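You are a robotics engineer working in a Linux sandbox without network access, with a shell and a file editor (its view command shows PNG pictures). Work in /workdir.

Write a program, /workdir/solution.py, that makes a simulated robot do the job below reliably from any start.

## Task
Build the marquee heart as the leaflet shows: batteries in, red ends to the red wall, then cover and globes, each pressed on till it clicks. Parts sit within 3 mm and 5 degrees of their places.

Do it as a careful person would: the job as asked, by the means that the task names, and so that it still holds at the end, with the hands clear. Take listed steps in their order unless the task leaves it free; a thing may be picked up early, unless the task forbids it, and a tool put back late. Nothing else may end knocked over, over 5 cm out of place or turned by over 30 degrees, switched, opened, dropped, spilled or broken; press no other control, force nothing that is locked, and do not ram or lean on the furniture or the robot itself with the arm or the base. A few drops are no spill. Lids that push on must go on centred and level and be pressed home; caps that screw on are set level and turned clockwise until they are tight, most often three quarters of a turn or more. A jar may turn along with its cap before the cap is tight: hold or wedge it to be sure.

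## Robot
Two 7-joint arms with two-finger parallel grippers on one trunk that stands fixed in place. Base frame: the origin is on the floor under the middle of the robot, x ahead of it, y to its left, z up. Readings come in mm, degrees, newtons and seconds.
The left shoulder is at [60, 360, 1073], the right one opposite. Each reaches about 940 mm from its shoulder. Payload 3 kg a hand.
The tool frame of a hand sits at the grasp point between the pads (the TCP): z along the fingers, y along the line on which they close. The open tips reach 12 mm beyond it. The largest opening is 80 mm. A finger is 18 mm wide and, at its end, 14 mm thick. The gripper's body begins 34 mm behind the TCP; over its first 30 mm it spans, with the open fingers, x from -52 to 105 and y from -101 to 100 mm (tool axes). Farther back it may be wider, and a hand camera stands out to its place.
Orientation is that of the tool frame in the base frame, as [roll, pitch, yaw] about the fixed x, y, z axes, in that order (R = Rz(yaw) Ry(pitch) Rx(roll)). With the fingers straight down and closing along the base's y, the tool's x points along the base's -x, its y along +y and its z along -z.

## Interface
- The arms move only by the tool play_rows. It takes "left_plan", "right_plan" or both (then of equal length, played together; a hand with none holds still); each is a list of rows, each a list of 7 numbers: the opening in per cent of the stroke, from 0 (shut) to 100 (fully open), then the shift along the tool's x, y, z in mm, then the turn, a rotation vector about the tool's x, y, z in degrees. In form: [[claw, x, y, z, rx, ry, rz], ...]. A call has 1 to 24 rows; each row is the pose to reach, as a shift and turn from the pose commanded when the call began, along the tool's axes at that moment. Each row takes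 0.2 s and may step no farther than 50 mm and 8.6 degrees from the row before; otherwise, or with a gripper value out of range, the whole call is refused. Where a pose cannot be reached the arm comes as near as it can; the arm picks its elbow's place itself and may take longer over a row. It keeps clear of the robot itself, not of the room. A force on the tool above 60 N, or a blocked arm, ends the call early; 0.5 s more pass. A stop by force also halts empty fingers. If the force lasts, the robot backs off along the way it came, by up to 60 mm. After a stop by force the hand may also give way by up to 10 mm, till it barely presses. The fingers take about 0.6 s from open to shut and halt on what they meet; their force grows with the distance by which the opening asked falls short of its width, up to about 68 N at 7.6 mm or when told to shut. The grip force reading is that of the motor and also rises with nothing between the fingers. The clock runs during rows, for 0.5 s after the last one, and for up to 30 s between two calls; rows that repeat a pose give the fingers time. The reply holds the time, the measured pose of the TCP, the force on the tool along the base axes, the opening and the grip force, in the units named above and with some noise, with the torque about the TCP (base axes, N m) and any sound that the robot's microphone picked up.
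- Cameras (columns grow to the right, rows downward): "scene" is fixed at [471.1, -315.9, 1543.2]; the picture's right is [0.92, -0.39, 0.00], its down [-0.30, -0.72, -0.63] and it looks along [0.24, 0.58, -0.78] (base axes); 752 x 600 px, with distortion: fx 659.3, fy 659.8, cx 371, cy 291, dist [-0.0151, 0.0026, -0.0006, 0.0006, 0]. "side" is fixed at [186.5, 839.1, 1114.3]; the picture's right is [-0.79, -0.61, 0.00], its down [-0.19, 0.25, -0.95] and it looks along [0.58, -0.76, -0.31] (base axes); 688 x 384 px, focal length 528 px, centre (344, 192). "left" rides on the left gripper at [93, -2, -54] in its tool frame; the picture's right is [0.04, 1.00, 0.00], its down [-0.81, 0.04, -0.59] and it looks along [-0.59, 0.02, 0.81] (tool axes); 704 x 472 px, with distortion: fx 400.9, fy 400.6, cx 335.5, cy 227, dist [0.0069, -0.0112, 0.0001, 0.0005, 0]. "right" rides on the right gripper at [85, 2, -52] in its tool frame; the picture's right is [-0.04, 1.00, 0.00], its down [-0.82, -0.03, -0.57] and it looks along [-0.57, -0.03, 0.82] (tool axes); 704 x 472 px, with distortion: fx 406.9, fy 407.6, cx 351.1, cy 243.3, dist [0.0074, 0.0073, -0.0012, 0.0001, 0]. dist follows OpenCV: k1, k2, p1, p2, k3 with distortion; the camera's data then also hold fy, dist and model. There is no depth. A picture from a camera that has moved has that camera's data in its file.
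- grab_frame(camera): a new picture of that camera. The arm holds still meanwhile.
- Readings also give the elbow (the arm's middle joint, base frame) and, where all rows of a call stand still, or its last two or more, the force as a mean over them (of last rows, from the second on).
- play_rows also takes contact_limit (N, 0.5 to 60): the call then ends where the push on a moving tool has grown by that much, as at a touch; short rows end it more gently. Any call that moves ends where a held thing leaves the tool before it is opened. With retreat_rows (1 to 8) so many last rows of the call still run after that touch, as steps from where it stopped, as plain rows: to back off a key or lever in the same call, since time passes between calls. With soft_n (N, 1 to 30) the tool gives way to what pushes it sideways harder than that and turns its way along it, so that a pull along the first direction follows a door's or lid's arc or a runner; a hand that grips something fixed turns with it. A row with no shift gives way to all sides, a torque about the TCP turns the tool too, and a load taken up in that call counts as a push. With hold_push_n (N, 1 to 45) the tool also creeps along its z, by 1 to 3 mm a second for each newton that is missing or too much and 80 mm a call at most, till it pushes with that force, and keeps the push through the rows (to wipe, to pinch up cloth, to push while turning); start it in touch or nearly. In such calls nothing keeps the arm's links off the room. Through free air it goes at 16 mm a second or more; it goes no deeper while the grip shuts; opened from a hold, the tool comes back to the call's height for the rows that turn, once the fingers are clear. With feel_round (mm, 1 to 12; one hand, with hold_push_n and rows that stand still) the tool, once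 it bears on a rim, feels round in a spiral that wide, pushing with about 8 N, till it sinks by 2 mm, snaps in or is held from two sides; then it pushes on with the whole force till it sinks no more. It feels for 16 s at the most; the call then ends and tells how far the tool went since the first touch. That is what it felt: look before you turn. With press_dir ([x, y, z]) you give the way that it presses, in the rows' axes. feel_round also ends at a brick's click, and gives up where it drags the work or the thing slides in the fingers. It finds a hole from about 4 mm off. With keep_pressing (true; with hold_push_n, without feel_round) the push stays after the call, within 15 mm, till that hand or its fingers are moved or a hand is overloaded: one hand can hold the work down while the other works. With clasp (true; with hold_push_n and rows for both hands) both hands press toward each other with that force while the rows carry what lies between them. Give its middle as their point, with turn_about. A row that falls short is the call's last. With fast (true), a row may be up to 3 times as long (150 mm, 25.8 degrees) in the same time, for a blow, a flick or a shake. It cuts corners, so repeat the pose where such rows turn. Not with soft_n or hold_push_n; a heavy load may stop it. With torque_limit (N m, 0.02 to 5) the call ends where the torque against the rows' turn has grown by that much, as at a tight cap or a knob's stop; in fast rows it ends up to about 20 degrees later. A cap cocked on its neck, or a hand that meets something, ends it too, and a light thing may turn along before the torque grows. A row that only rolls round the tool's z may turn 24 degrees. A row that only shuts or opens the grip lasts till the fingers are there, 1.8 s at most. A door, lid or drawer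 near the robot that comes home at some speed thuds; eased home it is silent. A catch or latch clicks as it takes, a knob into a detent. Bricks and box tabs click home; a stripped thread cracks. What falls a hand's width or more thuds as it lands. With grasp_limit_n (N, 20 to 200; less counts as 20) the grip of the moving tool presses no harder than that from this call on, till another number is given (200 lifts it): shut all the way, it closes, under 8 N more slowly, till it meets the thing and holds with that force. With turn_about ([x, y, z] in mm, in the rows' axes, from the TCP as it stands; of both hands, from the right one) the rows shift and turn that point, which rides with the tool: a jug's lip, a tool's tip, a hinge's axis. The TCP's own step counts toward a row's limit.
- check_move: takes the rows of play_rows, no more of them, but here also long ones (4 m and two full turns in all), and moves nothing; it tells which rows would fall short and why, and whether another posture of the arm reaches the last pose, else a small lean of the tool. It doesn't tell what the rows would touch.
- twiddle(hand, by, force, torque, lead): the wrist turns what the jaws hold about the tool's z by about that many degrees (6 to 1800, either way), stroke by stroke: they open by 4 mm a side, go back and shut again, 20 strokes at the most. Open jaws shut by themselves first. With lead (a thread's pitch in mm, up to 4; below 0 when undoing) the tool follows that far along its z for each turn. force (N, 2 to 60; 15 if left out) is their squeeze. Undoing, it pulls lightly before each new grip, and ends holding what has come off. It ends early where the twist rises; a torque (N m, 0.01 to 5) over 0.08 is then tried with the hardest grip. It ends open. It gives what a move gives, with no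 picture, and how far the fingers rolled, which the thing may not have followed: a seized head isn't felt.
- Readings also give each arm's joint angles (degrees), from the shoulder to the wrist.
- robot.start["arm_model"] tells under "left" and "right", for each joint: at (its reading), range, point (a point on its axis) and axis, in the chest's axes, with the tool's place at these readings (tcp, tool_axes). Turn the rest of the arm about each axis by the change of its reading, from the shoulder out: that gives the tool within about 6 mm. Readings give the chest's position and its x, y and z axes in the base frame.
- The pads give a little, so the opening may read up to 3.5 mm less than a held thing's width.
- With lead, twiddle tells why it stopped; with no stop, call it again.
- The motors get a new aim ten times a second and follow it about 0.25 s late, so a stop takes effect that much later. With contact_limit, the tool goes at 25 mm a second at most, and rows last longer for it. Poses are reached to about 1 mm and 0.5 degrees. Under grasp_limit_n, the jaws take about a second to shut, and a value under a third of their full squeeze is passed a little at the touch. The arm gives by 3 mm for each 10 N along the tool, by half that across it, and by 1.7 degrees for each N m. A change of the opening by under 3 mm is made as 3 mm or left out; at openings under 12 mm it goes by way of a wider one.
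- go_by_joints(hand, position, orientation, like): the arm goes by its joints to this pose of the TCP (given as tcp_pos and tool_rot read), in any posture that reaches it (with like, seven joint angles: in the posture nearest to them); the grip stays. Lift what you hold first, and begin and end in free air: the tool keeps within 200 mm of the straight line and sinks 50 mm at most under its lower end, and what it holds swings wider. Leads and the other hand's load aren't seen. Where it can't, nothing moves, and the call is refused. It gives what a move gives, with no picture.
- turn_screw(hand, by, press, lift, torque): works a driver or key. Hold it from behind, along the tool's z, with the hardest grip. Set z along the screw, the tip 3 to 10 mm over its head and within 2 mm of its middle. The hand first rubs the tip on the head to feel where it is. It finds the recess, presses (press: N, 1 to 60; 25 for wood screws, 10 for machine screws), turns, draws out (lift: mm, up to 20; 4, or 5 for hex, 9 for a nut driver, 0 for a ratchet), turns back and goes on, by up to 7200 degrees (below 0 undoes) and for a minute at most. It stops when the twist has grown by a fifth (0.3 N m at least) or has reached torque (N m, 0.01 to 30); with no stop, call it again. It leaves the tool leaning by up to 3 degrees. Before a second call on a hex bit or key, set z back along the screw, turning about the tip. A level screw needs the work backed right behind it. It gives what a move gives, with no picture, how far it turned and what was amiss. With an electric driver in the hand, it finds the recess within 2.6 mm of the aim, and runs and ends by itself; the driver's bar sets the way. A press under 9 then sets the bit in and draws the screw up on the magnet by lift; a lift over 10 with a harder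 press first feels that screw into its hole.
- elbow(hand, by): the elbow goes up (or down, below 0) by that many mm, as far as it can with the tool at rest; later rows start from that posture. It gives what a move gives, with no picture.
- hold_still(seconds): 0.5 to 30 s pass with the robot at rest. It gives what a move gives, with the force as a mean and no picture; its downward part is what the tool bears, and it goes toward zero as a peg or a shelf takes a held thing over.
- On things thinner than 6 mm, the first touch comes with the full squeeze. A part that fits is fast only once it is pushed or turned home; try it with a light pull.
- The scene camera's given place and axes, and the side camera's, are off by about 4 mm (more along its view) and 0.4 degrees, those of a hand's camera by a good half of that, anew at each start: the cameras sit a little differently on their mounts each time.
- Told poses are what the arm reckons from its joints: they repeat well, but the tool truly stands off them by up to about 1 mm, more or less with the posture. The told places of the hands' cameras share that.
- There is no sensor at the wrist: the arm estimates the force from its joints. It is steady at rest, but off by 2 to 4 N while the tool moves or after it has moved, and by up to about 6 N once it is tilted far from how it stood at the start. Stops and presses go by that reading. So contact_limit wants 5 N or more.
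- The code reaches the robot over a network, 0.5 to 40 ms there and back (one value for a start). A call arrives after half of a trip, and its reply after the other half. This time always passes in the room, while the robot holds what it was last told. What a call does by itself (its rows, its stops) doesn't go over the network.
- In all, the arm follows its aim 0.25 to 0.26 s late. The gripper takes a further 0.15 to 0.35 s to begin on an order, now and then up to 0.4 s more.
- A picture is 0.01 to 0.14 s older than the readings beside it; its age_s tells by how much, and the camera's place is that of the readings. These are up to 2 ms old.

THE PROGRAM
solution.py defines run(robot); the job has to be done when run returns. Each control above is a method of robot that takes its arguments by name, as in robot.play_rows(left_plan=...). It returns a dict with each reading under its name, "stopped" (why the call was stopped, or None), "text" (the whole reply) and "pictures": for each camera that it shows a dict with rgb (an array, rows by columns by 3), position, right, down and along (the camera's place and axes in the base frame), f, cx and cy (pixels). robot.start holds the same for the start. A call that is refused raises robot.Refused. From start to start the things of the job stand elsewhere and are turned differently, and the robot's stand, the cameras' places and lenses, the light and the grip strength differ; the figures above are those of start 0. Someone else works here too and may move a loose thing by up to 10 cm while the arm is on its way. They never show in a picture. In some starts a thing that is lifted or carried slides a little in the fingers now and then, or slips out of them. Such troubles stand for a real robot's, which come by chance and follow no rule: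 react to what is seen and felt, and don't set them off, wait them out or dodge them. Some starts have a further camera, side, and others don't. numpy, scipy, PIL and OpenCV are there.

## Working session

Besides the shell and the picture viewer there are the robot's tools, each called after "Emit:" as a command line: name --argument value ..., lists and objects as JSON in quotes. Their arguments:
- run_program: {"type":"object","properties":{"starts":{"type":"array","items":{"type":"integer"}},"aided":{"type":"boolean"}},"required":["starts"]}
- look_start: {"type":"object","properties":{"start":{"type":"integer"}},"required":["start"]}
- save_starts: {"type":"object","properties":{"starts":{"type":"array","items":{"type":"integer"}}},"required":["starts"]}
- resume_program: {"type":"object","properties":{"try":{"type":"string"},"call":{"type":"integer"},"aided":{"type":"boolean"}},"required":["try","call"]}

Start 0 reads:
t: 0.0
left_tcp_pos: [569.1, 363.0, 1034.6]
left_tool_rot: [180.0, 0.0, 180.0]
left_wrist_force: [0.0, 0.0, 0.0]
left_ft_torque: [0.0, 0.0, 0.0]
left_grip_width: 80.0
left_grip_force: 0.1
left_joint angles: [-0.2, -4.2, -0.1, 129.2, 0.0, 55.0, -0.3]
left_elbow: [119.1, 360.1, 1394.0]
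right_tcp_pos: [480.5, -69.9, 1047.6]
right_tool_rot: [-180.0, 0.2, 179.8]
right_wrist_force: [0.0, 0.0, 0.0]
right_ft_torque: [0.0, 0.0, 0.0]
right_grip_width: 80.0
right_grip_force: 0.0
right_joint angles: [15.3, -5.1, 18.9, 127.9, 1.9, 56.8, 33.3]
right_elbow: [101.1, -321.1, 1395.0]
chest position: [0.0, -0.0, 1072.8]
chest axes: [[1.0, 0.0001, 0.0], [-0.0001, 1.0, 0.0], [0.0, 0.0, 1.0]]
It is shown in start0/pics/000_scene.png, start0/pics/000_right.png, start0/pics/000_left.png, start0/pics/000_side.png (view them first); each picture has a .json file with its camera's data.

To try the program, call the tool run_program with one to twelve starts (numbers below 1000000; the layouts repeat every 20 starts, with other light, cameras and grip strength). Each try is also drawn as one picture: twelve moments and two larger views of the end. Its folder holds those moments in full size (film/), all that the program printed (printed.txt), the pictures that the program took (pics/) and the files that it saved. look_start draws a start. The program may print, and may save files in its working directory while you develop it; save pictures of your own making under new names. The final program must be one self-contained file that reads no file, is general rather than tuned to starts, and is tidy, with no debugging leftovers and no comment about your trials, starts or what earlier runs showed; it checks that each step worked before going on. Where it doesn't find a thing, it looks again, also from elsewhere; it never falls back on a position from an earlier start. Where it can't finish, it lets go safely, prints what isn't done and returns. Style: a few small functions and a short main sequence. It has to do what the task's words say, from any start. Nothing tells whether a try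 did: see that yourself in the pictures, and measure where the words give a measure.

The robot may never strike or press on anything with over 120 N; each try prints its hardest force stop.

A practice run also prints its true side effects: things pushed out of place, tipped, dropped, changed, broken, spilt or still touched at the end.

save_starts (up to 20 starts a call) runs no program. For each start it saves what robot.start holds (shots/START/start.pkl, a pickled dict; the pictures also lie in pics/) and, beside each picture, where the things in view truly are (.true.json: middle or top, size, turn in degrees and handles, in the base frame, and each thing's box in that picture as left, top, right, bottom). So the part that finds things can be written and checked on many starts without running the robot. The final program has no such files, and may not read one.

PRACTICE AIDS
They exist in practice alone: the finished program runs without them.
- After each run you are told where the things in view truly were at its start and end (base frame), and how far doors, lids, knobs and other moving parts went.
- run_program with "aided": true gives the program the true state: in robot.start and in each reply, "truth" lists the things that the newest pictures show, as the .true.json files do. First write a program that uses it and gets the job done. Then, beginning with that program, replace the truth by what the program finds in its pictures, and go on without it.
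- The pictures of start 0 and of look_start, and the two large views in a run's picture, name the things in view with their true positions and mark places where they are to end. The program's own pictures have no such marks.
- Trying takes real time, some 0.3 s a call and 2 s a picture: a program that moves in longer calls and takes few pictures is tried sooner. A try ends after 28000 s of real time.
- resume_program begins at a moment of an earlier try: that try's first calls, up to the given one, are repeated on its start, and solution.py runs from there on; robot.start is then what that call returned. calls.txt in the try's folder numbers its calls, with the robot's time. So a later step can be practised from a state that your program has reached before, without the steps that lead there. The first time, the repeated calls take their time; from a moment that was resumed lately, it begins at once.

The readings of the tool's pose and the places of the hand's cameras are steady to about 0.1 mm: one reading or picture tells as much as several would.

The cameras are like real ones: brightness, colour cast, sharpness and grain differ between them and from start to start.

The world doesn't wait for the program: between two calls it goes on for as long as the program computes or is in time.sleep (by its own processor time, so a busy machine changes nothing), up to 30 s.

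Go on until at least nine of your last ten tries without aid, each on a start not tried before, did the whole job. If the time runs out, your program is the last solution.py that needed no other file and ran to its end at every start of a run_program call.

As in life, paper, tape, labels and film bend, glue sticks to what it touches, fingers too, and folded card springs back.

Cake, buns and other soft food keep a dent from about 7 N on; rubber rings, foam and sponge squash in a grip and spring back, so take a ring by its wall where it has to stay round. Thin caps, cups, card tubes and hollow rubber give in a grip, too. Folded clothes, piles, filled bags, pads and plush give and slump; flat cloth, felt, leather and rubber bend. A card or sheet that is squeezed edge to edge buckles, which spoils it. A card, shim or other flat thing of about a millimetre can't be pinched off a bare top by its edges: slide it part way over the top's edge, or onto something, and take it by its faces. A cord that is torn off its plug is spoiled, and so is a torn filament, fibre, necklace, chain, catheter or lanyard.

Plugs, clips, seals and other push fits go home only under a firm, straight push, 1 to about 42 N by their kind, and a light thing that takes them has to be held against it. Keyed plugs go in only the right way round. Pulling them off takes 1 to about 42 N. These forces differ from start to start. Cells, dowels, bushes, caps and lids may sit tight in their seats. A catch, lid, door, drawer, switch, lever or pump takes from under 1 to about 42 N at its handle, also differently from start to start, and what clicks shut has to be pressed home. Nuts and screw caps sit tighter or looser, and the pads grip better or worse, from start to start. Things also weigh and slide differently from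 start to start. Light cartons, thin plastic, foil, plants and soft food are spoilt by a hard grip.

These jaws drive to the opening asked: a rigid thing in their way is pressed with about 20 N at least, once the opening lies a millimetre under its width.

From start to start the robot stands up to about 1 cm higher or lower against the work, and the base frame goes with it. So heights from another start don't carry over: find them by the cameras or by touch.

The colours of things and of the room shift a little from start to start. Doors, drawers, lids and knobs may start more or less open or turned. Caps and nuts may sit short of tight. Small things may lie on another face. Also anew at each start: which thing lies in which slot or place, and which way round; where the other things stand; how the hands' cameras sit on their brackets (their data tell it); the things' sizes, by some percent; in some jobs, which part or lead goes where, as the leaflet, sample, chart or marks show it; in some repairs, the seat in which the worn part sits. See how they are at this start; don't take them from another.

```bash
cd /workdir; ls -laR . | head -50; cat start0/pics/*.json; nproc; free -g
```

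```text
.:
total 16
drwxr-xr-x  4 agent agent 4096 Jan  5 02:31 .
drwxr-xr-x 22 root  root  4096 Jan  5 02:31 ..
drwxr-xr-x  2 agent agent 4096 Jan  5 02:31 pics
drwxr-xr-x  3 agent agent 4096 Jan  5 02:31 start0

./pics:
total 8
drwxr-xr-x 2 agent agent 4096 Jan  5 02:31 .
drwxr-xr-x 4 agent agent 4096 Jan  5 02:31 ..

./start0:
total 12
drwxr-xr-x 3 agent agent 4096 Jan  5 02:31 .
drwxr-xr-x 4 agent agent 4096 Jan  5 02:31 ..
drwxr-xr-x 2 agent agent 4096 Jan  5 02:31 pics

./start0/pics:
total 1904
drwxr-xr-x 2 agent agent   4096 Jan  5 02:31 .
drwxr-xr-x 3 agent agent   4096 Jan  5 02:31 ..
-rw-r--r-- 1 agent agent    273 Jan  1  1970 000_left.json
-rw-r--r-- 1 agent agent 409049 Jan  1  1970 000_left.png
-rw-r--r-- 1 agent agent    273 Jan  1  1970 000_right.json
-rw-r--r-- 1 agent agent 447353 Jan  1  1970 000_right.png
-rw-r--r-- 1 agent agent    275 Jan  1  1970 000_scene.json
-rw-r--r-- 1 agent agent 664732 Jan  1  1970 000_scene.png
-rw-r--r-- 1 agent agent    196 Jan  1  1970 000_side.json
-rw-r--r-- 1 agent agent 396726 Jan  1  1970 000_side.png
{"position": [475.8, 360.8, 1089.1], "right": [-0.0444, 0.999, -0.0007], "down": [0.8076, 0.0363, 0.5885], "along": [0.588, 0.0256, -0.8084], "f": 400.9, "cx": 335.5, "cy": 227.0, "fy": 400.6, "dist": [0.0069, -0.0112, 0.0001, 0.0005, 0], "model": "radial", "age_s": 0.036}{"position": [395.7, -68.4, 1099.3], "right": [0.0431, 0.9991, -0.003], "down": [0.816, -0.0335, 0.577], "along": [0.5764, -0.0273, -0.8167], "f": 406.9, "cx": 351.1, "cy": 243.3, "fy": 407.6, "dist": [0.0074, 0.0073, -0.0012, 0.0001, 0], "model": "radial", "age_s": 0.013}{"position": [471.1, -315.9, 1543.2], "right": [0.9222, -0.3866, 0.0], "down": [-0.3008, -0.7174, -0.6284], "along": [0.243, 0.5795, -0.7779], "f": 659.3, "cx": 371.0, "cy": 291.0,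 "fy": 659.8, "dist": [-0.0151, 0.0026, -0.0006, 0.0006, 0], "model": "radial", "age_s": 0.044}{"position": [186.5, 839.1, 1114.3], "right": [-0.7947, -0.607, 0.0], "down": [-0.1873, 0.2453, -0.9512], "along": [0.5774, -0.7559, -0.3086], "f": 527.5, "cx": 344.0, "cy": 192.0, "age_s": 0.021}2
               total        used        free      shared  buff/cache   available
Mem:               3           0           3           0           0           3
Swap:              0           0           0
```

View /workdir/start0/pics/000_scene.png

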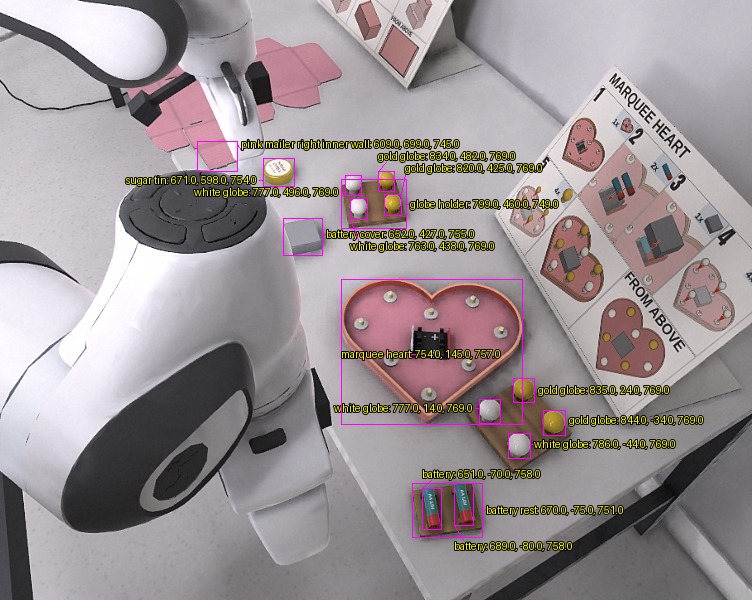

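View /workdir/start0/pics/000_right.png

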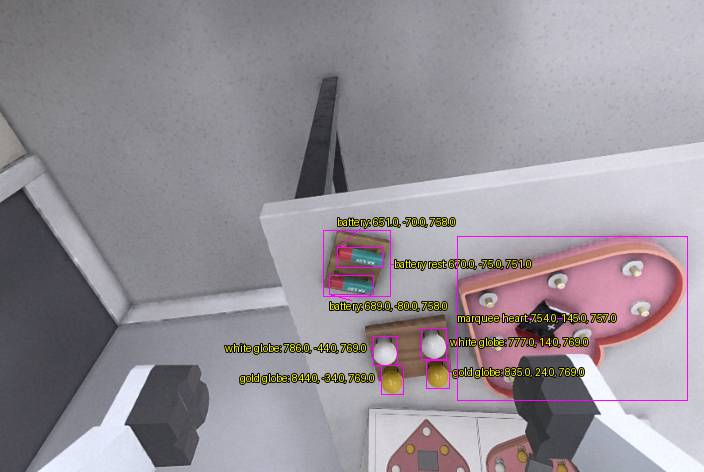

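View /workdir/start0/pics/000_left.png

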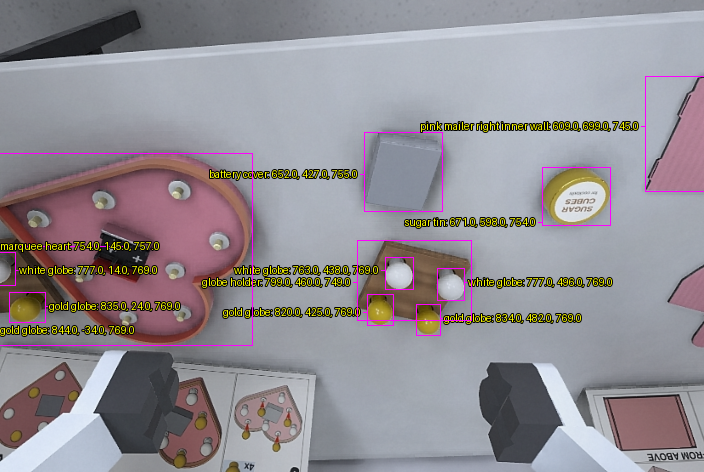

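View /workdir/start0/pics/000_side.png

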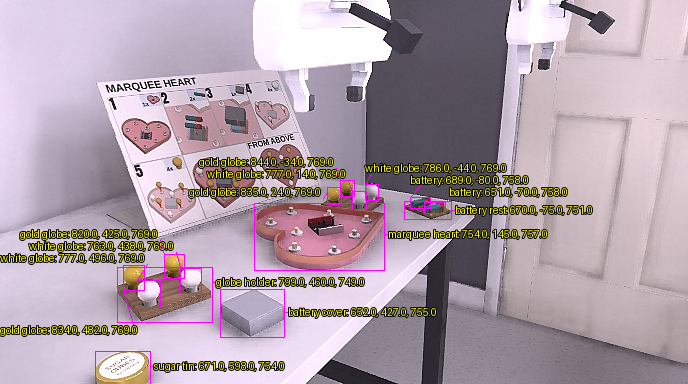

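Emit:
save_starts --starts '[0,1,2,3,4,5,6,7,8,9,10,11,12,13,14,15,16,17,18,19]'

```text
shots/0: start.pkl, pics/000_scene.true.json, pics/000_right.true.json, pics/000_left.true.json, pics/000_side.true.json
shots/1: start.pkl, pics/000_scene.true.json, pics/000_right.true.json, pics/000_left.true.json, pics/000_side.true.json
shots/2: start.pkl, pics/000_scene.true.json, pics/000_right.true.json, pics/000_left.true.json, pics/000_side.true.json
shots/3: start.pkl, pics/000_scene.true.json, pics/000_right.true.json, pics/000_left.true.json, pics/000_side.true.json
shots/4: start.pkl, pics/000_scene.true.json, pics/000_right.true.json, pics/000_left.true.json, pics/000_side.true.json
shots/5: start.pkl, pics/000_scene.true.json, pics/000_right.true.json, pics/000_left.true.json, pics/000_side.true.json
shots/6: start.pkl, pics/000_scene.true.json, pics/000_right.true.json, pics/000_left.true.json, pics/000_side.true.json
shots/7: start.pkl, pics/000_scene.true.json, pics/000_right.true.json, pics/000_left.true.json, pics/000_side.true.json
shots/8: start.pkl, pics/000_scene.true.json, pics/000_right.true.json, pics/000_left.true.json, pics/000_side.true.json
shots/9: start.pkl, pics/000_scene.true.json, pics/000_right.true.json, pics/000_left.true.json, pics/000_side.true.json
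shots/10: start.pkl, pics/000_scene.true.json, pics/000_right.true.json, pics/000_left.true.json, pics/000_side.true.json
shots/11: start.pkl, pics/000_scene.true.json, pics/000_right.true.json, pics/000_left.true.json, pics/000_side.true.json
shots/12: start.pkl, pics/000_scene.true.json, pics/000_right.true.json, pics/000_left.true.json, pics/000_side.true.json
shots/13: start.pkl, pics/000_scene.true.json, pics/000_right.true.json, pics/000_left.true.json, pics/000_side.true.json
shots/14: start.pkl, pics/000_scene.true.json, pics/000_right.true.json, pics/000_left.true.json, pics/000_side.true.json
shots/15: start.pkl, pics/000_scene.true.json, pics/000_right.true.json, pics/000_left.true.json, pics/000_side.true.json
shots/16: start.pkl, pics/000_scene.true.json, pics/000_right.true.json, pics/000_left.true.json, pics/000_side.true.json
shots/17: start.pkl, pics/000_scene.true.json, pics/000_right.true.json, pics/000_left.true.json, pics/000_side.true.json
shots/18: start.pkl, pics/000_scene.true.json, pics/000_right.true.json, pics/000_left.true.json, pics/000_side.true.json
shots/19: start.pkl, pics/000_scene.true.json, pics/000_right.true.json, pics/000_left.true.json, pics/000_side.true.json
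```

```bash
cd /workdir; ls -R shots/0; cat shots/0/pics/000_scene.true.json; echo; python3 -c "
import pickle
d=pickle.load(open('shots/0/start.pkl','rb'))
for k,v in d.items():
    if k=='pictures':
        for c,p in v.items(): print(c,{a:(b if a!='rgb' else b.shape) for a,b in p.items()})
    else: print(k,':',v)
"; python3 -c "import cv2,scipy,numpy,sys;print(cv2.__version__,scipy.__version__,numpy.__version__,sys.version)"; pip list 2>/dev/null
```

```text
shots/0:
pics
start.pkl

shots/0/pics:
000_left.json
000_left.png
000_left.true.json
000_right.json
000_right.png
000_right.true.json
000_scene.json
000_scene.png
000_scene.true.json
000_side.json
000_side.png
000_side.true.json
{"time_s": 0.0, "things": [{"name": "battery", "centre": [651.0, -70.0, 758.0], "size": [48.0, 14.0, 14.0], "yaw": -105.0, "tilt": 4, "foot_top_z": [751.0, 766.0], "box": [422, 488, 441, 529]}, {"name": "battery", "centre": [689.0, -80.0, 758.0], "size": [48.0, 14.0, 14.0], "yaw": -105.0, "tilt": 4, "foot_top_z": [751.0, 766.0], "box": [454, 483, 473, 525]}, {"name": "battery cover", "centre": [652.0, 427.0, 755.0], "size": [63.0, 55.0, 22.0], "yaw": -7.0, "tilt": 0, "foot_top_z": [744.0, 766.0], "box": [283, 218, 322, 255]}, {"name": "white globe", "centre": [777.0, 496.0, 769.0], "size": [28.0, 28.0, 38.0], "yaw": 62.0, "tilt": 0, "foot_top_z": [749.0, 788.0], "box": [345, 175, 361, 195]}, {"name": "white globe", "centre": [763.0, 438.0, 769.0], "size": [28.0, 28.0, 38.0], "yaw": -82.0, "tilt": 0, "foot_top_z": [749.0, 788.0], "box": [350, 198, 367, 219]}, {"name": "white globe", "centre": [777.0, 14.0, 769.0], "size": [28.0, 28.0, 38.0], "yaw": 163.0, "tilt": 0, "foot_top_z": [749.0, 788.0], "box": [479, 399, 500, 423]}, {"name": "white globe", "centre": [786.0, -44.0, 769.0], "size":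 [28.0, 28.0, 38.0], "yaw": 25.0, "tilt": 0, "foot_top_z": [749.0, 788.0], "box": [508, 433, 530, 458]}, {"name": "gold globe", "centre": [835.0, 24.0, 769.0], "size": [28.0, 28.0, 38.0], "yaw": -42.0, "tilt": 0, "foot_top_z": [749.0, 788.0], "box": [513, 378, 534, 402]}, {"name": "gold globe", "centre": [820.0, 425.0, 769.0], "size": [28.0, 28.0, 38.0], "yaw": 6.0, "tilt": 0, "foot_top_z": [749.0, 788.0], "box": [384, 194, 401, 215]}, {"name": "gold globe", "centre": [834.0, 482.0, 769.0], "size": [28.0, 28.0, 38.0], "yaw": 127.0, "tilt": 0, "foot_top_z": [749.0, 788.0], "box": [378, 171, 394, 191]}, {"name": "gold globe", "centre": [844.0, -34.0, 769.0], "size": [28.0, 28.0, 38.0], "yaw": 17.0, "tilt": 0, "foot_top_z": [749.0, 788.0], "box": [543, 410, 565, 435]}, {"name": "battery rest", "centre": [670.0, -75.0, 751.0], "size": [57.0, 76.0, 15.0], "yaw": -105.0, "tilt": 0, "foot_top_z": [744.0, 759.0], "box": [412, 483, 482, 537]}, {"name": "globe holder", "centre": [799.0, 460.0, 749.0], "size": [99.0, 99.0, 11.0], "yaw": -104.0, "tilt": 0, "foot_top_z": [744.0, 755.0], "box": [341, 179, 406, 228]}, {"name": "sugar tin", "centre": [671.0, 598.0, 754.0], "size": [54.0, 54.0, 20.0], "yaw": -85.0, "tilt": 0, "foot_top_z": [744.0, 764.0], "box": [263, 158, 294, 186]}, {"name": "marquee heart", "centre": [754.0, 145.0, 757.0], "size": [266.0, 233.0, 26.0], "yaw": -27.0, "tilt": 0, "foot_top_z": [744.0, 769.0], "box": [341, 279, 522, 424]}, {"name": "pink mailer right inner wall", "centre": [609.0, 699.0, 745.0], "handles": [[611.0, 673.0, 745.0]], "moves": "turns", "axis": [-1.0, -0.08, 0.0], "pivot": [606.0, 731.0, 745.0], "now": 0.0, "shut_open": [90.0, 0.0], "box": [197, 141, 237, 171]}]}
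stopped : None
text : t: 0.0
left_tcp_pos: [569.1, 363.0, 1034.6]
left_tool_rot: [180.0, 0.0, 180.0]
left_wrist_force: [0.0, 0.0, 0.0]
left_ft_torque: [0.0, 0.0, 0.0]
left_grip_width: 80.0
left_grip_force: 0.1
left_joint angles: [-0.2, -4.2, -0.1, 129.2, 0.0, 55.0, -0.3]
left_elbow: [119.1, 360.1, 1394.0]
right_tcp_pos: [480.5, -69.9, 1047.6]
right_tool_rot: [-180.0, 0.2, 179.8]
right_wrist_force: [0.0, 0.0, 0.0]
right_ft_torque: [0.0, 0.0, 0.0]
right_grip_width: 80.0
right_grip_force: 0.0
right_joint angles: [15.3, -5.1, 18.9, 127.9, 1.9, 56.8, 33.3]
right_elbow: [101.1, -321.1, 1395.0]
chest position: [0.0, -0.0, 1072.8]
chest axes: [[1.0, 0.0001, 0.0], [-0.0001, 1.0, 0.0], [0.0, 0.0, 1.0]]
t : 0.0
left_tcp_pos : [569.1, 363.0, 1034.6]
left_tool_rot : [180.0, 0.0, 180.0]
left_wrist_force : [0.0, 0.0, 0.0]
left_ft_torque : [0.0, 0.0, 0.0]
left_grip_width : 80.0
left_grip_force : 0.1
left_joint angles : [-0.2, -4.2, -0.1, 129.2, 0.0, 55.0, -0.3]
left_elbow : [119.1, 360.1, 1394.0]
right_tcp_pos : [480.5, -69.9, 1047.6]
right_tool_rot : [-180.0, 0.2, 179.8]
right_wrist_force : [0.0, 0.0, 0.0]
right_ft_torque : [0.0, 0.0, 0.0]
right_grip_width : 80.0
right_grip_force : 0.0
right_joint angles : [15.3, -5.1, 18.9, 127.9, 1.9, 56.8, 33.3]
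right_elbow : [101.1, -321.1, 1395.0]
chest position : [0.0, -0.0, 1072.8]
chest axes : [[1.0, 0.0001, 0.0], [-0.0001, 1.0, 0.0], [0.0, 0.0, 1.0]]
scene {'position': array([ 471.1, -315.9, 1543.2]), 'right': array([ 0.9222, -0.3866,  0.    ]), 'down': array([-0.3008, -0.7174, -0.6284]), 'along': array([ 0.243 ,  0.5795, -0.7779]), 'f': 659.3, 'cx': 371.0, 'cy': 291.0, 'fy': 659.8, 'dist': array([-0.0151,  0.0026, -0.0006,  0.0006,  0.    ]), 'model': 'radial', 'age_s': 0.044, 'rgb': (600, 752, 3)}
right {'position': array([ 395.7,  -68.4, 1099.3]), 'right': array([ 0.0431,  0.9991, -0.003 ]), 'down': array([ 0.816 , -0.0335,  0.577 ]), 'along': array([ 0.5764, -0.0273, -0.8167]), 'f': 406.9, 'cx': 351.1, 'cy': 243.3, 'fy': 407.6, 'dist': array([ 0.0074,  0.0073, -0.0012,  0.0001,  0.    ]), 'model': 'radial', 'age_s': 0.013, 'rgb': (472, 704, 3)}
left {'position': array([ 475.8,  360.8, 1089.1]), 'right': array([-4.44e-02,  9.99e-01, -7.00e-04]), 'down': array([0.8076, 0.0363, 0.5885]), 'along': array([ 0.588 ,  0.0256, -0.8084]), 'f': 400.9, 'cx': 335.5, 'cy': 227.0, 'fy': 400.6, 'dist': array([ 0.0069, -0.0112,  0.0001,  0.0005,  0.    ]), 'model': 'radial', 'age_s': 0.036, 'rgb': (472, 704, 3)}
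side {'position': array([ 186.5,  839.1, 1114.3]), 'right': array([-0.7947, -0.607 ,  0.    ]), 'down': array([-0.1873,  0.2453, -0.9512]), 'along': array([ 0.5774, -0.7559, -0.3086]), 'f': 527.5, 'cx': 344.0, 'cy': 192.0, 'age_s': 0.021, 'rgb': (384, 688, 3)}
arm_model : {'left': {'at': [-0.25, -4.24, -0.08, 129.22, 0.01, 54.99, -0.34], 'range': [[-164.0, 164.0], [-99.0, 99.0], [-164.0, 164.0], [6.0, 174.0], [-164.0, 164.0], [-33.0, 179.0], [-209.0, 119.0]], 'point': [[60.0, 360.0, 0.0], [60.0, 360.0, 0.0], [36.6, 359.9, 315.1], [118.9, 360.4, 321.2], [480.8, 362.4, 168.7], [480.8, 362.4, 168.7], [568.9, 362.9, 61.8]], 'axis': [[0.0, 0.0, -1.0], [-0.0043, 1.0, 0.0], [0.0739, 0.0003, -0.9973], [-0.0056, 1.0, -0.0001], [-0.8194, -0.0046, 0.5732], [-0.0058, 1.0, -0.0003], [-0.0005, 0.0003, 1.0]], 'slides': [False, False, False, False, False, False, False], 'tcp': [569.0, 362.8, -38.2], 'tool_axes': [[-1.0, 0.0001, -0.0005], [0.0001, 1.0, -0.0003], [0.0005, -0.0003, -1.0]]}, 'right': {'at': [15.33, -5.08, 18.94, 127.9, 1.88, 56.78, 33.34], 'range': [[-164.0, 164.0], [-99.0, 99.0], [-164.0, 164.0], [6.0, 174.0], [-164.0, 164.0], [-33.0, 179.0], [-209.0, 119.0]], 'point': [[60.0, -360.0, 0.0], [60.0, -360.0, 0.0], [33.0, -367.4, 314.8], [100.9, -321.0, 321.7], [406.5, -118.2, 181.1], [406.5, -118.2, 181.1], [480.4, -70.0, 74.4]], 'axis': [[0.0, 0.0, 1.0], [-0.2644, 0.9644, 0.0], [-0.0854, -0.0234, 0.9961], [-0.5619, 0.8267, -0.0287], [0.7017, 0.4579, -0.5458], [-0.5472, 0.837, -0.0013], [0.0026, 0.0002, -1.0]], 'slides': [False, False, False, False, False, False, False], 'tcp': [480.7, -70.0, -25.6], 'tool_axes': [[-1.0, 0.0028, -0.0026], [0.0028, 1.0, 0.0002], [0.0026, 0.0002, -1.0]]}}
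4.12.0 1.16.1 2.3.5 3.13.15 (main, Aug  5 2026, 12:25:43) [GCC 15.3.0]
```

```bash
cd /workdir; mkdir -p tmp; cat > mont.py <<'E'
import cv2,numpy as np,sys
def mont(ims,cols,scale=1.0):
    ims=[cv2.resize(i,None,fx=scale,fy=scale,interpolation=cv2.INTER_AREA if scale<1 else cv2.INTER_CUBIC) for i in ims]
    h=max(i.shape[0] for i in ims);w=max(i.shape[1] for i in ims)
    rows=(len(ims)+cols-1)//cols
    o=np.zeros((rows*h,cols*w,3),np.uint8)
    for k,i in enumerate(ims):
        if i.ndim==2: i=np.dstack([i]*3)
        o[k//cols*h:k//cols*h+i.shape[0],k%cols*w:k%cols*w+i.shape[1]]=i
    return o
if __name__=='__main__':
    cv2.imwrite(sys.argv[1],mont([cv2.imread(f) for f in sys.argv[4:]],int(sys.argv[2]),float(sys.argv[3])))
E
python3 mont.py tmp/a.png 3 0.85 shots/{1,2,3,4,5,6}/pics/000_scene.png
python3 mont.py tmp/b.png 4 0.65 shots/{7,8,9,10,11,12,13,14,15,16,17,18}/pics/000_scene.png
python3 - <<'E'
import json,glob,pickle
for s in range(20):
    T={}
    for f in glob.glob(f'shots/{s}/pics/*.true.json'):
        for t in json.load(open(f))['things']:
            T[(t['name'],tuple(t.get('centre',t.get('top',[]))))]=t
    d=pickle.load(open(f'shots/{s}/start.pkl','rb'))
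    print(s,d['left_tcp_pos'],d['right_tcp_pos'],list(d['pictures']), d['pictures']['scene']['position'])
    out=[]
    for k in sorted(T):
        t=T[k]
        if 'globe' in k[0] and 'holder' not in k[0]: continue
        if 'mailer' in k[0]: continue
        out.append(f"{k[0]} {[int(x) for x in k[1]]} {[int(x) for x in t.get('size',[])]} y{t.get('yaw')}")
    print('   ','; '.join(out).replace(', ',','))
E
```

```text
0 [569.1, 363.0, 1034.6] [480.5, -69.9, 1047.6] ['scene', 'right', 'left', 'side'] [ 471.1 -315.9 1543.2]
    battery [651,-70,758] [48,14,14] y-105.0; battery [689,-80,758] [48,14,14] y-105.0; battery cover [652,427,755] [63,55,22] y-7.0; battery rest [670,-75,751] [57,76,15] y-105.0; globe holder [799,460,749] [99,99,11] y-104.0; marquee heart [754,145,757] [266,233,26] y-27.0; sugar tin [671,598,754] [54,54,20] y-85.0
1 [516.1, 295.3, 1063.3] [547.1, -90.1, 1020.3] ['scene', 'right', 'left', 'side'] [ 591.2 -357.1 1633.1]
    battery [565,-93,760] [49,14,14] y81.0; battery [607,-99,760] [49,14,14] y81.0; battery cover [592,401,756] [65,57,23] y18.0; battery rest [586,-96,752] [59,78,15] y81.0; globe holder [754,-65,751] [102,102,12] y-76.0; globe holder [762,394,751] [102,102,12] y-65.0; marquee heart [727,126,758] [274,240,26] y-31.0
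2 [434.2, 550.6, 1073.8] [392.6, -373.2, 1020.5] ['scene', 'right', 'left', 'side'] [ 740.7  881.7 1502.4]
    battery [778,-476,755] [49,14,14] y134.0; battery [808,-447,755] [49,14,14] y134.0; battery cover [661,55,752] [65,57,23] y174.0; globe holder [670,-440,746] [101,101,12] y-94.0
3 [504.7, 372.6, 1031.5] [575.3, -43.6, 1052.8] ['scene', 'right', 'left', 'side'] [1160.2 -254.5 1507.1]
    battery [626,328,762] [50,14,14] y-103.0; battery [666,318,762] [50,14,14] y-103.0; battery cover [699,-162,759] [65,57,23] y-68.0; battery rest [646,323,755] [59,79,15] y-103.0; globe holder [770,415,753] [103,103,12] y-75.0; globe holder [820,-126,753] [103,103,12] y-64.0; marquee heart [713,82,761] [276,242,27] y-48.0; sugar tin [688,536,757] [53,53,19] y-143.0
4 [516.8, 4.0, 1069.2] [411.1, -432.7, 989.0] ['scene', 'right', 'left', 'side'] [ 717.   747.4 1690.5]
    battery [618,28,745] [48,14,14] y-137.0; battery [645,-1,745] [48,14,14] y-137.0; battery cover [485,-454,741] [63,55,22] y81.0; battery rest [631,14,738] [57,76,15] y-137.0; globe holder [662,-438,736] [98,98,11] y-88.0; globe holder [783,30,736] [98,98,11] y-79.0; marquee heart [668,-207,743] [265,231,26] y-55.0
5 [587.6, 242.9, 1062.5] [619.8, -217.6, 1029.8] ['scene', 'right', 'left', 'side'] [ 194.  -618.4 1324.8]
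    battery [620,169,751] [49,14,14] y-124.0; battery [653,146,751] [49,14,14] y-124.0; battery cover [774,-361,748] [65,57,23] y-71.0; battery rest [636,158,744] [59,78,15] y-124.0; globe holder [629,-282,742] [102,102,12] y-89.0; globe holder [796,186,742] [102,102,12] y-130.0; marquee heart [740,-62,750] [273,239,26] y-153.0; sugar tin [778,329,746] [52,52,18] y-117.0
6 [632.6, 233.6, 1071.2] [573.2, -294.5, 1002.2] ['scene', 'right', 'left', 'side'] [1035.3 -480.5 1490.4]
    battery [643,212,756] [49,14,14] y87.0; battery [683,210,756] [49,14,14] y87.0; battery cover [604,-250,753] [64,56,23] y110.0; battery rest [663,211,749] [58,78,15] y-93.0; globe holder [752,-249,748] [101,101,12] y-109.0; globe holder [821,229,748] [101,101,12] y-85.0; marquee heart [761,20,755] [271,237,26] y-100.0; sugar tin [828,452,751] [54,54,18] y-48.0
7 [537.5, 354.9, 1061.2] [422.0, -573.5, 992.1] ['scene', 'right', 'left', 'side'] [ 434.2 -741.  1639.1]
    battery [595,-143,748] [49,14,14] y140.0; battery [621,-112,748] [49,14,14] y140.0; battery cover [632,308,744] [65,56,23] y172.0; globe holder [790,358,739] [101,101,12] y-97.0; sugar tin [686,538,743] [54,54,19] y44.0
8 [290.8, 710.8, 1066.0] [669.7, -172.7, 979.7] ['scene', 'right', 'left', 'side'] [ 306.5  959.4 1609.9]
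    battery [602,354,753] [50,14,14] y103.0; battery [642,363,753] [50,14,14] y103.0; battery cover [586,-120,749] [66,57,23] y80.0; globe holder [690,-96,744] [103,103,12] y-97.0; marquee heart [709,142,751] [276,242,27] y-127.0
9 [642.8, 150.5, 1044.3] [502.2, -222.0, 1026.9] ['scene', 'right', 'left', 'side'] [ 652.5 -776.3 1382.4]
    battery [631,267,745] [48,14,14] y-103.0; battery [670,258,745] [48,14,14] y-103.0; battery cover [646,-261,742] [63,55,22] y153.0; battery rest [650,263,738] [57,76,15] y-103.0; globe holder [783,-264,736] [99,99,11] y-70.0; globe holder [786,257,736] [99,99,11] y-104.0; marquee heart [714,2,744] [266,232,26] y-100.0; sugar tin [629,420,740] [52,52,18] y-73.0
10 [578.9, 221.5, 1028.3] [541.0, -261.2, 1036.0] ['scene', 'right', 'left', 'side'] [ 291.1  789.  2212.7]
    battery [600,-206,761] [49,14,14] y47.0; battery [630,-234,761] [49,14,14] y47.0; battery cover [682,216,757] [65,57,23] y-17.0; battery rest [616,-221,754] [59,78,15] y47.0; globe holder [741,-296,752] [102,102,12] y-100.0; globe holder [798,160,752] [102,102,12] y-93.0; marquee heart [755,-41,759] [274,240,26] y-96.0; sugar tin [784,353,756] [55,55,19] y100.0
11 [430.0, 558.6, 988.4] [577.9, -373.7, 1046.5] ['scene', 'right', 'left', 'side'] [ 901.9  833.5 1490.4]
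    battery [673,199,753] [47,14,14] y-150.0; battery [693,165,753] [47,14,14] y-150.0; battery cover [589,-349,750] [62,55,22] y-137.0; globe holder [739,-368,745] [98,98,11] y-96.0
12 [593.2, 216.6, 1055.7] [581.8, -335.8, 1002.0] ['scene', 'right', 'left', 'side'] [ 689.4  745.1 1348.2]
    battery [609,-249,748] [50,14,14] y110.0; battery [649,-235,748] [50,14,14] y110.0; battery cover [605,215,744] [66,58,23] y25.0; battery rest [630,-242,740] [60,80,16] y110.0; globe holder [787,-254,739] [104,104,12] y-70.0; globe holder [829,212,739] [104,104,12] y-79.0; marquee heart [702,-32,746] [279,244,27] y-101.0; sugar tin [691,460,743] [49,49,20] y-38.0
13 [408.5, 593.8, 994.7] [518.0, -279.7, 1070.5] ['scene', 'right', 'left', 'side'] [ 696.6  915.3 1495.3]
    battery [580,169,749] [47,14,14] y98.0; battery [619,175,749] [47,14,14] y98.0; battery cover [543,-195,746] [62,54,22] y9.0; globe holder [646,-295,740] [97,97,11] y-83.0
14 [617.5, 187.9, 1085.4] [474.5, -270.9, 1020.2] ['scene', 'right', 'left', 'side'] [ 295.   995.4 1561.2]
    battery [586,243,754] [47,13,13] y-89.0; battery [625,244,754] [47,13,13] y-89.0; battery cover [613,-159,750] [62,54,22] y8.0; battery rest [605,244,747] [56,74,15] y-89.0; globe holder [729,-240,745] [96,96,11] y-87.0; globe holder [762,224,745] [96,96,11] y-68.0; marquee heart [712,-3,752] [260,227,25] y-54.0; sugar tin [699,444,749] [49,49,19] y-137.0
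15 [449.9, 314.5, 1068.4] [566.9, -165.9, 1063.7] ['scene', 'right', 'left', 'side'] [ 626.8  681.4 1481.9]
    battery [646,303,764] [50,14,14] y-115.0; battery [683,285,764] [50,14,14] y-115.0; battery cover [572,-213,760] [66,57,23] y126.0; battery rest [664,294,757] [59,79,16] y-115.0; globe holder [719,-219,755] [103,103,12] y-97.0; marquee heart [718,71,762] [278,243,27] y-147.0
16 [520.6, 205.8, 1041.4] [344.3, -669.2, 979.3] ['scene', 'right', 'left', 'side'] [ 448.1 -944.6 1567.6]
    battery [616,201,751] [48,14,14] y107.0; battery [654,213,751] [48,14,14] y107.0; battery cover [564,-269,747] [63,55,22] y-6.0; battery rest [636,206,744] [57,76,15] y-73.0; globe holder [769,217,742] [98,98,11] y-80.0; marquee heart [685,-55,749] [265,232,26] y-51.0; sugar tin [669,427,746] [56,56,19] y-62.0
17 [588.5, 163.6, 989.0] [405.5, -319.9, 1039.5] ['scene', 'right', 'left', 'side'] [  258.2 -1008.8  1657.9]
    battery [545,-314,753] [49,14,14] y87.0; battery [586,-317,753] [49,14,14] y87.0; battery cover [685,91,750] [65,57,23] y156.0; battery rest [566,-316,746] [59,78,15] y-93.0; globe holder [674,-380,744] [102,102,12] y-125.0; globe holder [798,86,744] [102,102,12] y-108.0; sugar tin [827,346,748] [50,50,19] y-135.0
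18 [657.7, 2.7, 1052.5] [425.2, -520.7, 1007.8] ['scene', 'right', 'left', 'side'] [  340.9 -1014.8  1788.6]
    battery [638,45,756] [49,14,14] y93.0; battery [679,47,756] [49,14,14] y93.0; battery cover [544,-409,753] [65,57,23] y162.0; battery rest [659,46,749] [59,78,15] y-87.0; globe holder [700,-456,747] [102,102,12] y-113.0; globe holder [810,4,747] [102,102,12] y-95.0; marquee heart [697,-155,754] [274,240,26] y-146.0; sugar tin [749,273,750] [54,54,18] y-151.0
19 [401.7, 604.1, 980.1] [568.6, -389.8, 1042.1] ['scene', 'right', 'left', 'side'] [ 355.8 1214.  1660.4]
    battery [641,141,753] [49,14,14] y-104.0; battery [680,131,753] [49,14,14] y-104.0; battery cover [671,-286,749] [64,56,23] y103.0; globe holder [778,-340,744] [101,101,12] y-112.0
```

View /workdir/tmp/a.png

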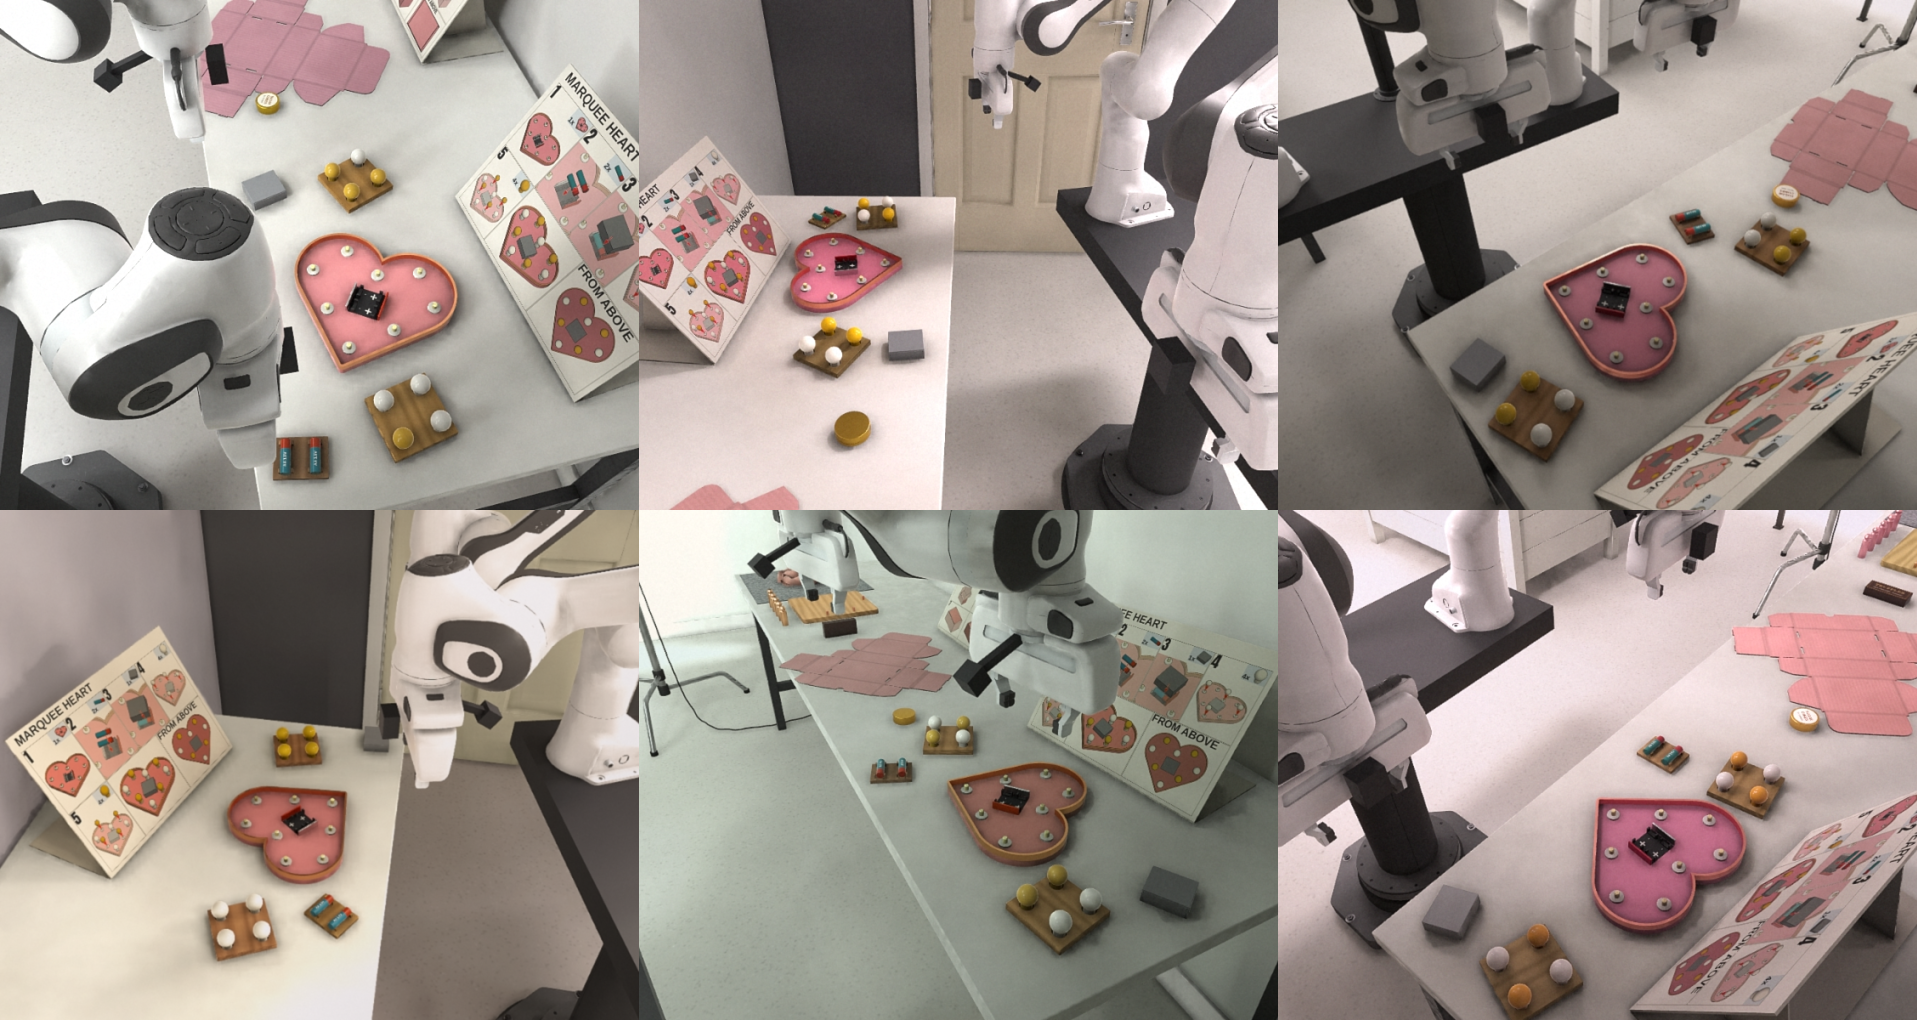

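View /workdir/tmp/b.png

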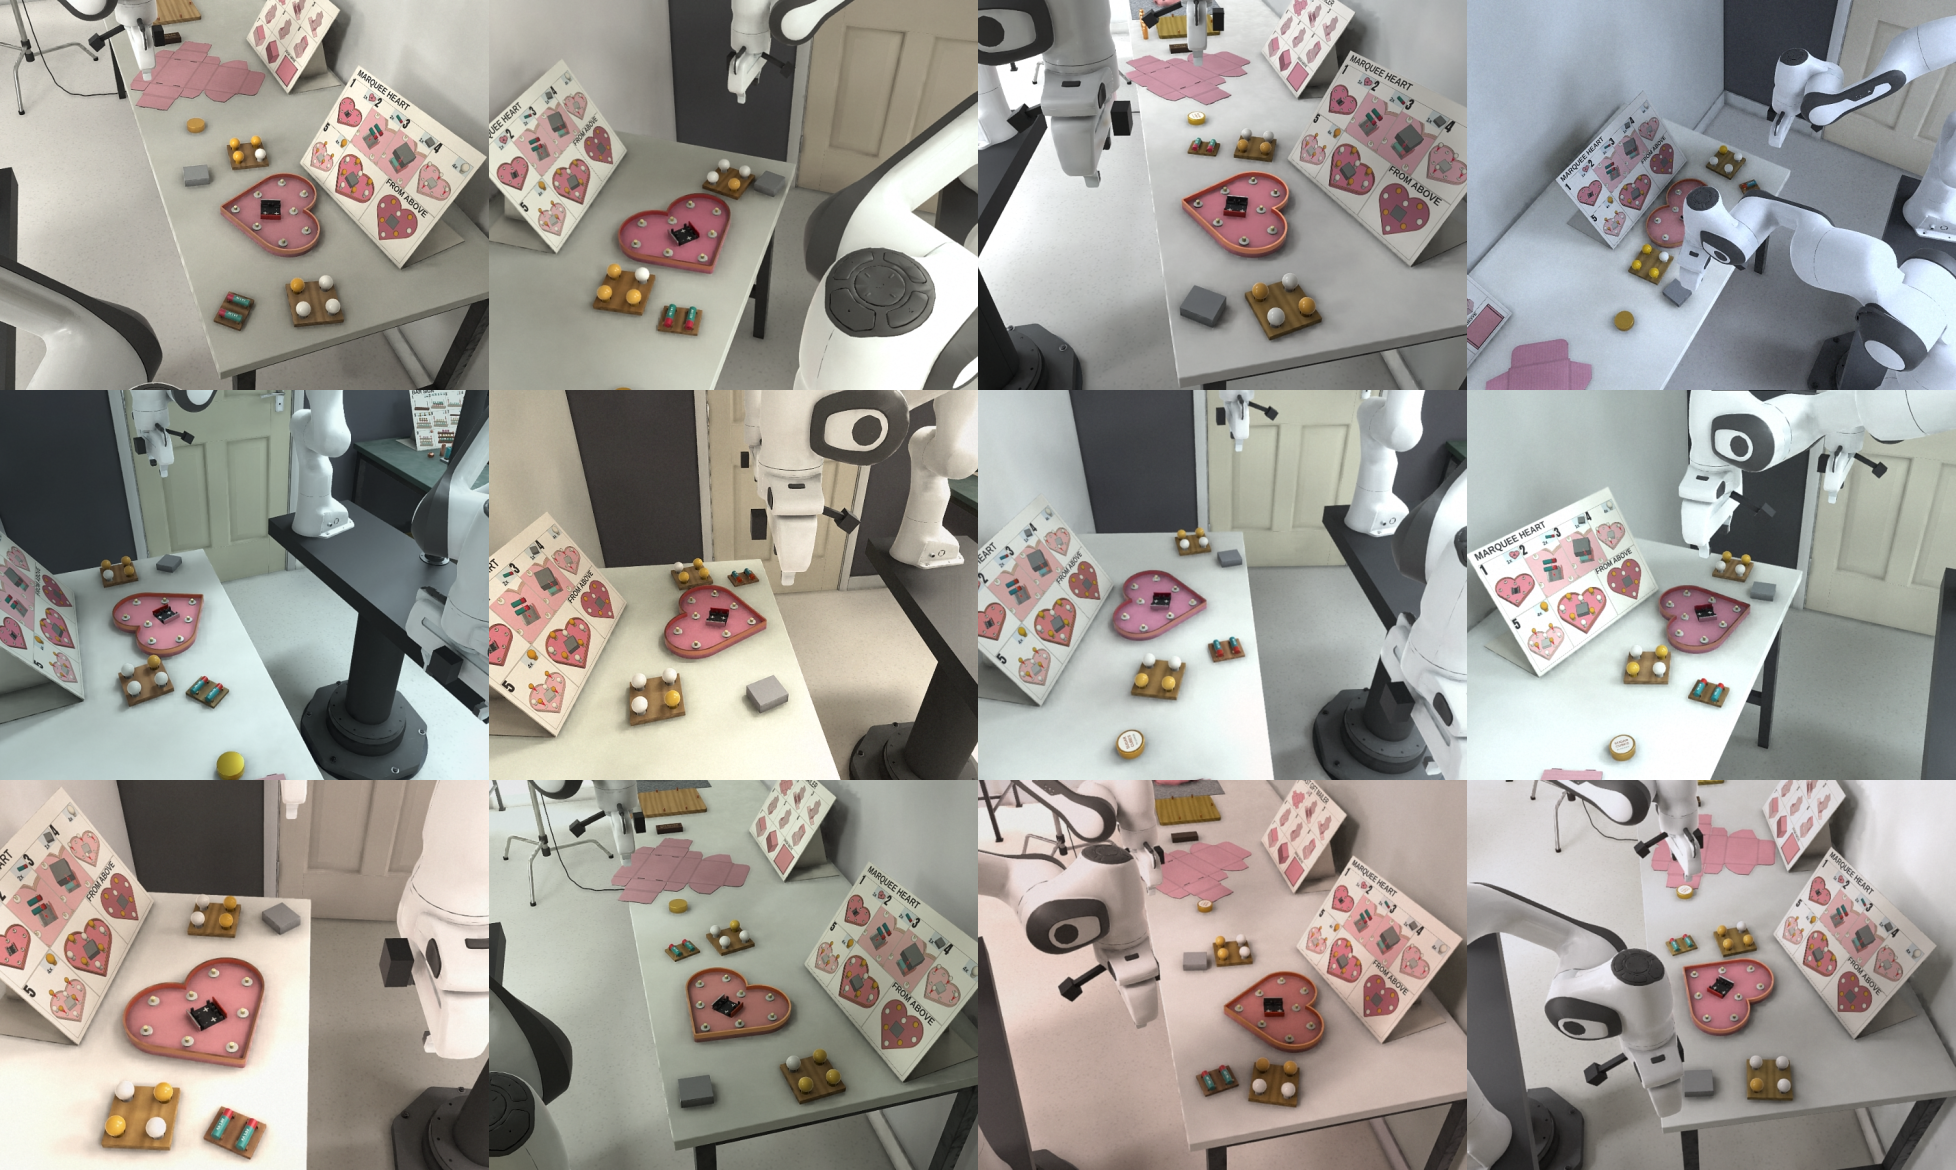

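```bash
cd /workdir; python3 - <<'E'
import cv2
from mont import mont
a=cv2.imread('shots/7/pics/000_scene.png')[90:420,450:752]
b=cv2.imread('shots/14/pics/000_scene.png')[130:460,0:302]
cv2.imwrite('tmp/a.png',mont([a,b],2,3))
E
python3 mont.py tmp/b.png 4 0.7 shots/{0,1,2,3,4,5,6,7,8,9,10,11,12,13,14,15,16,17,18,19}/pics/000_side.png
```

```text
(no output)
```

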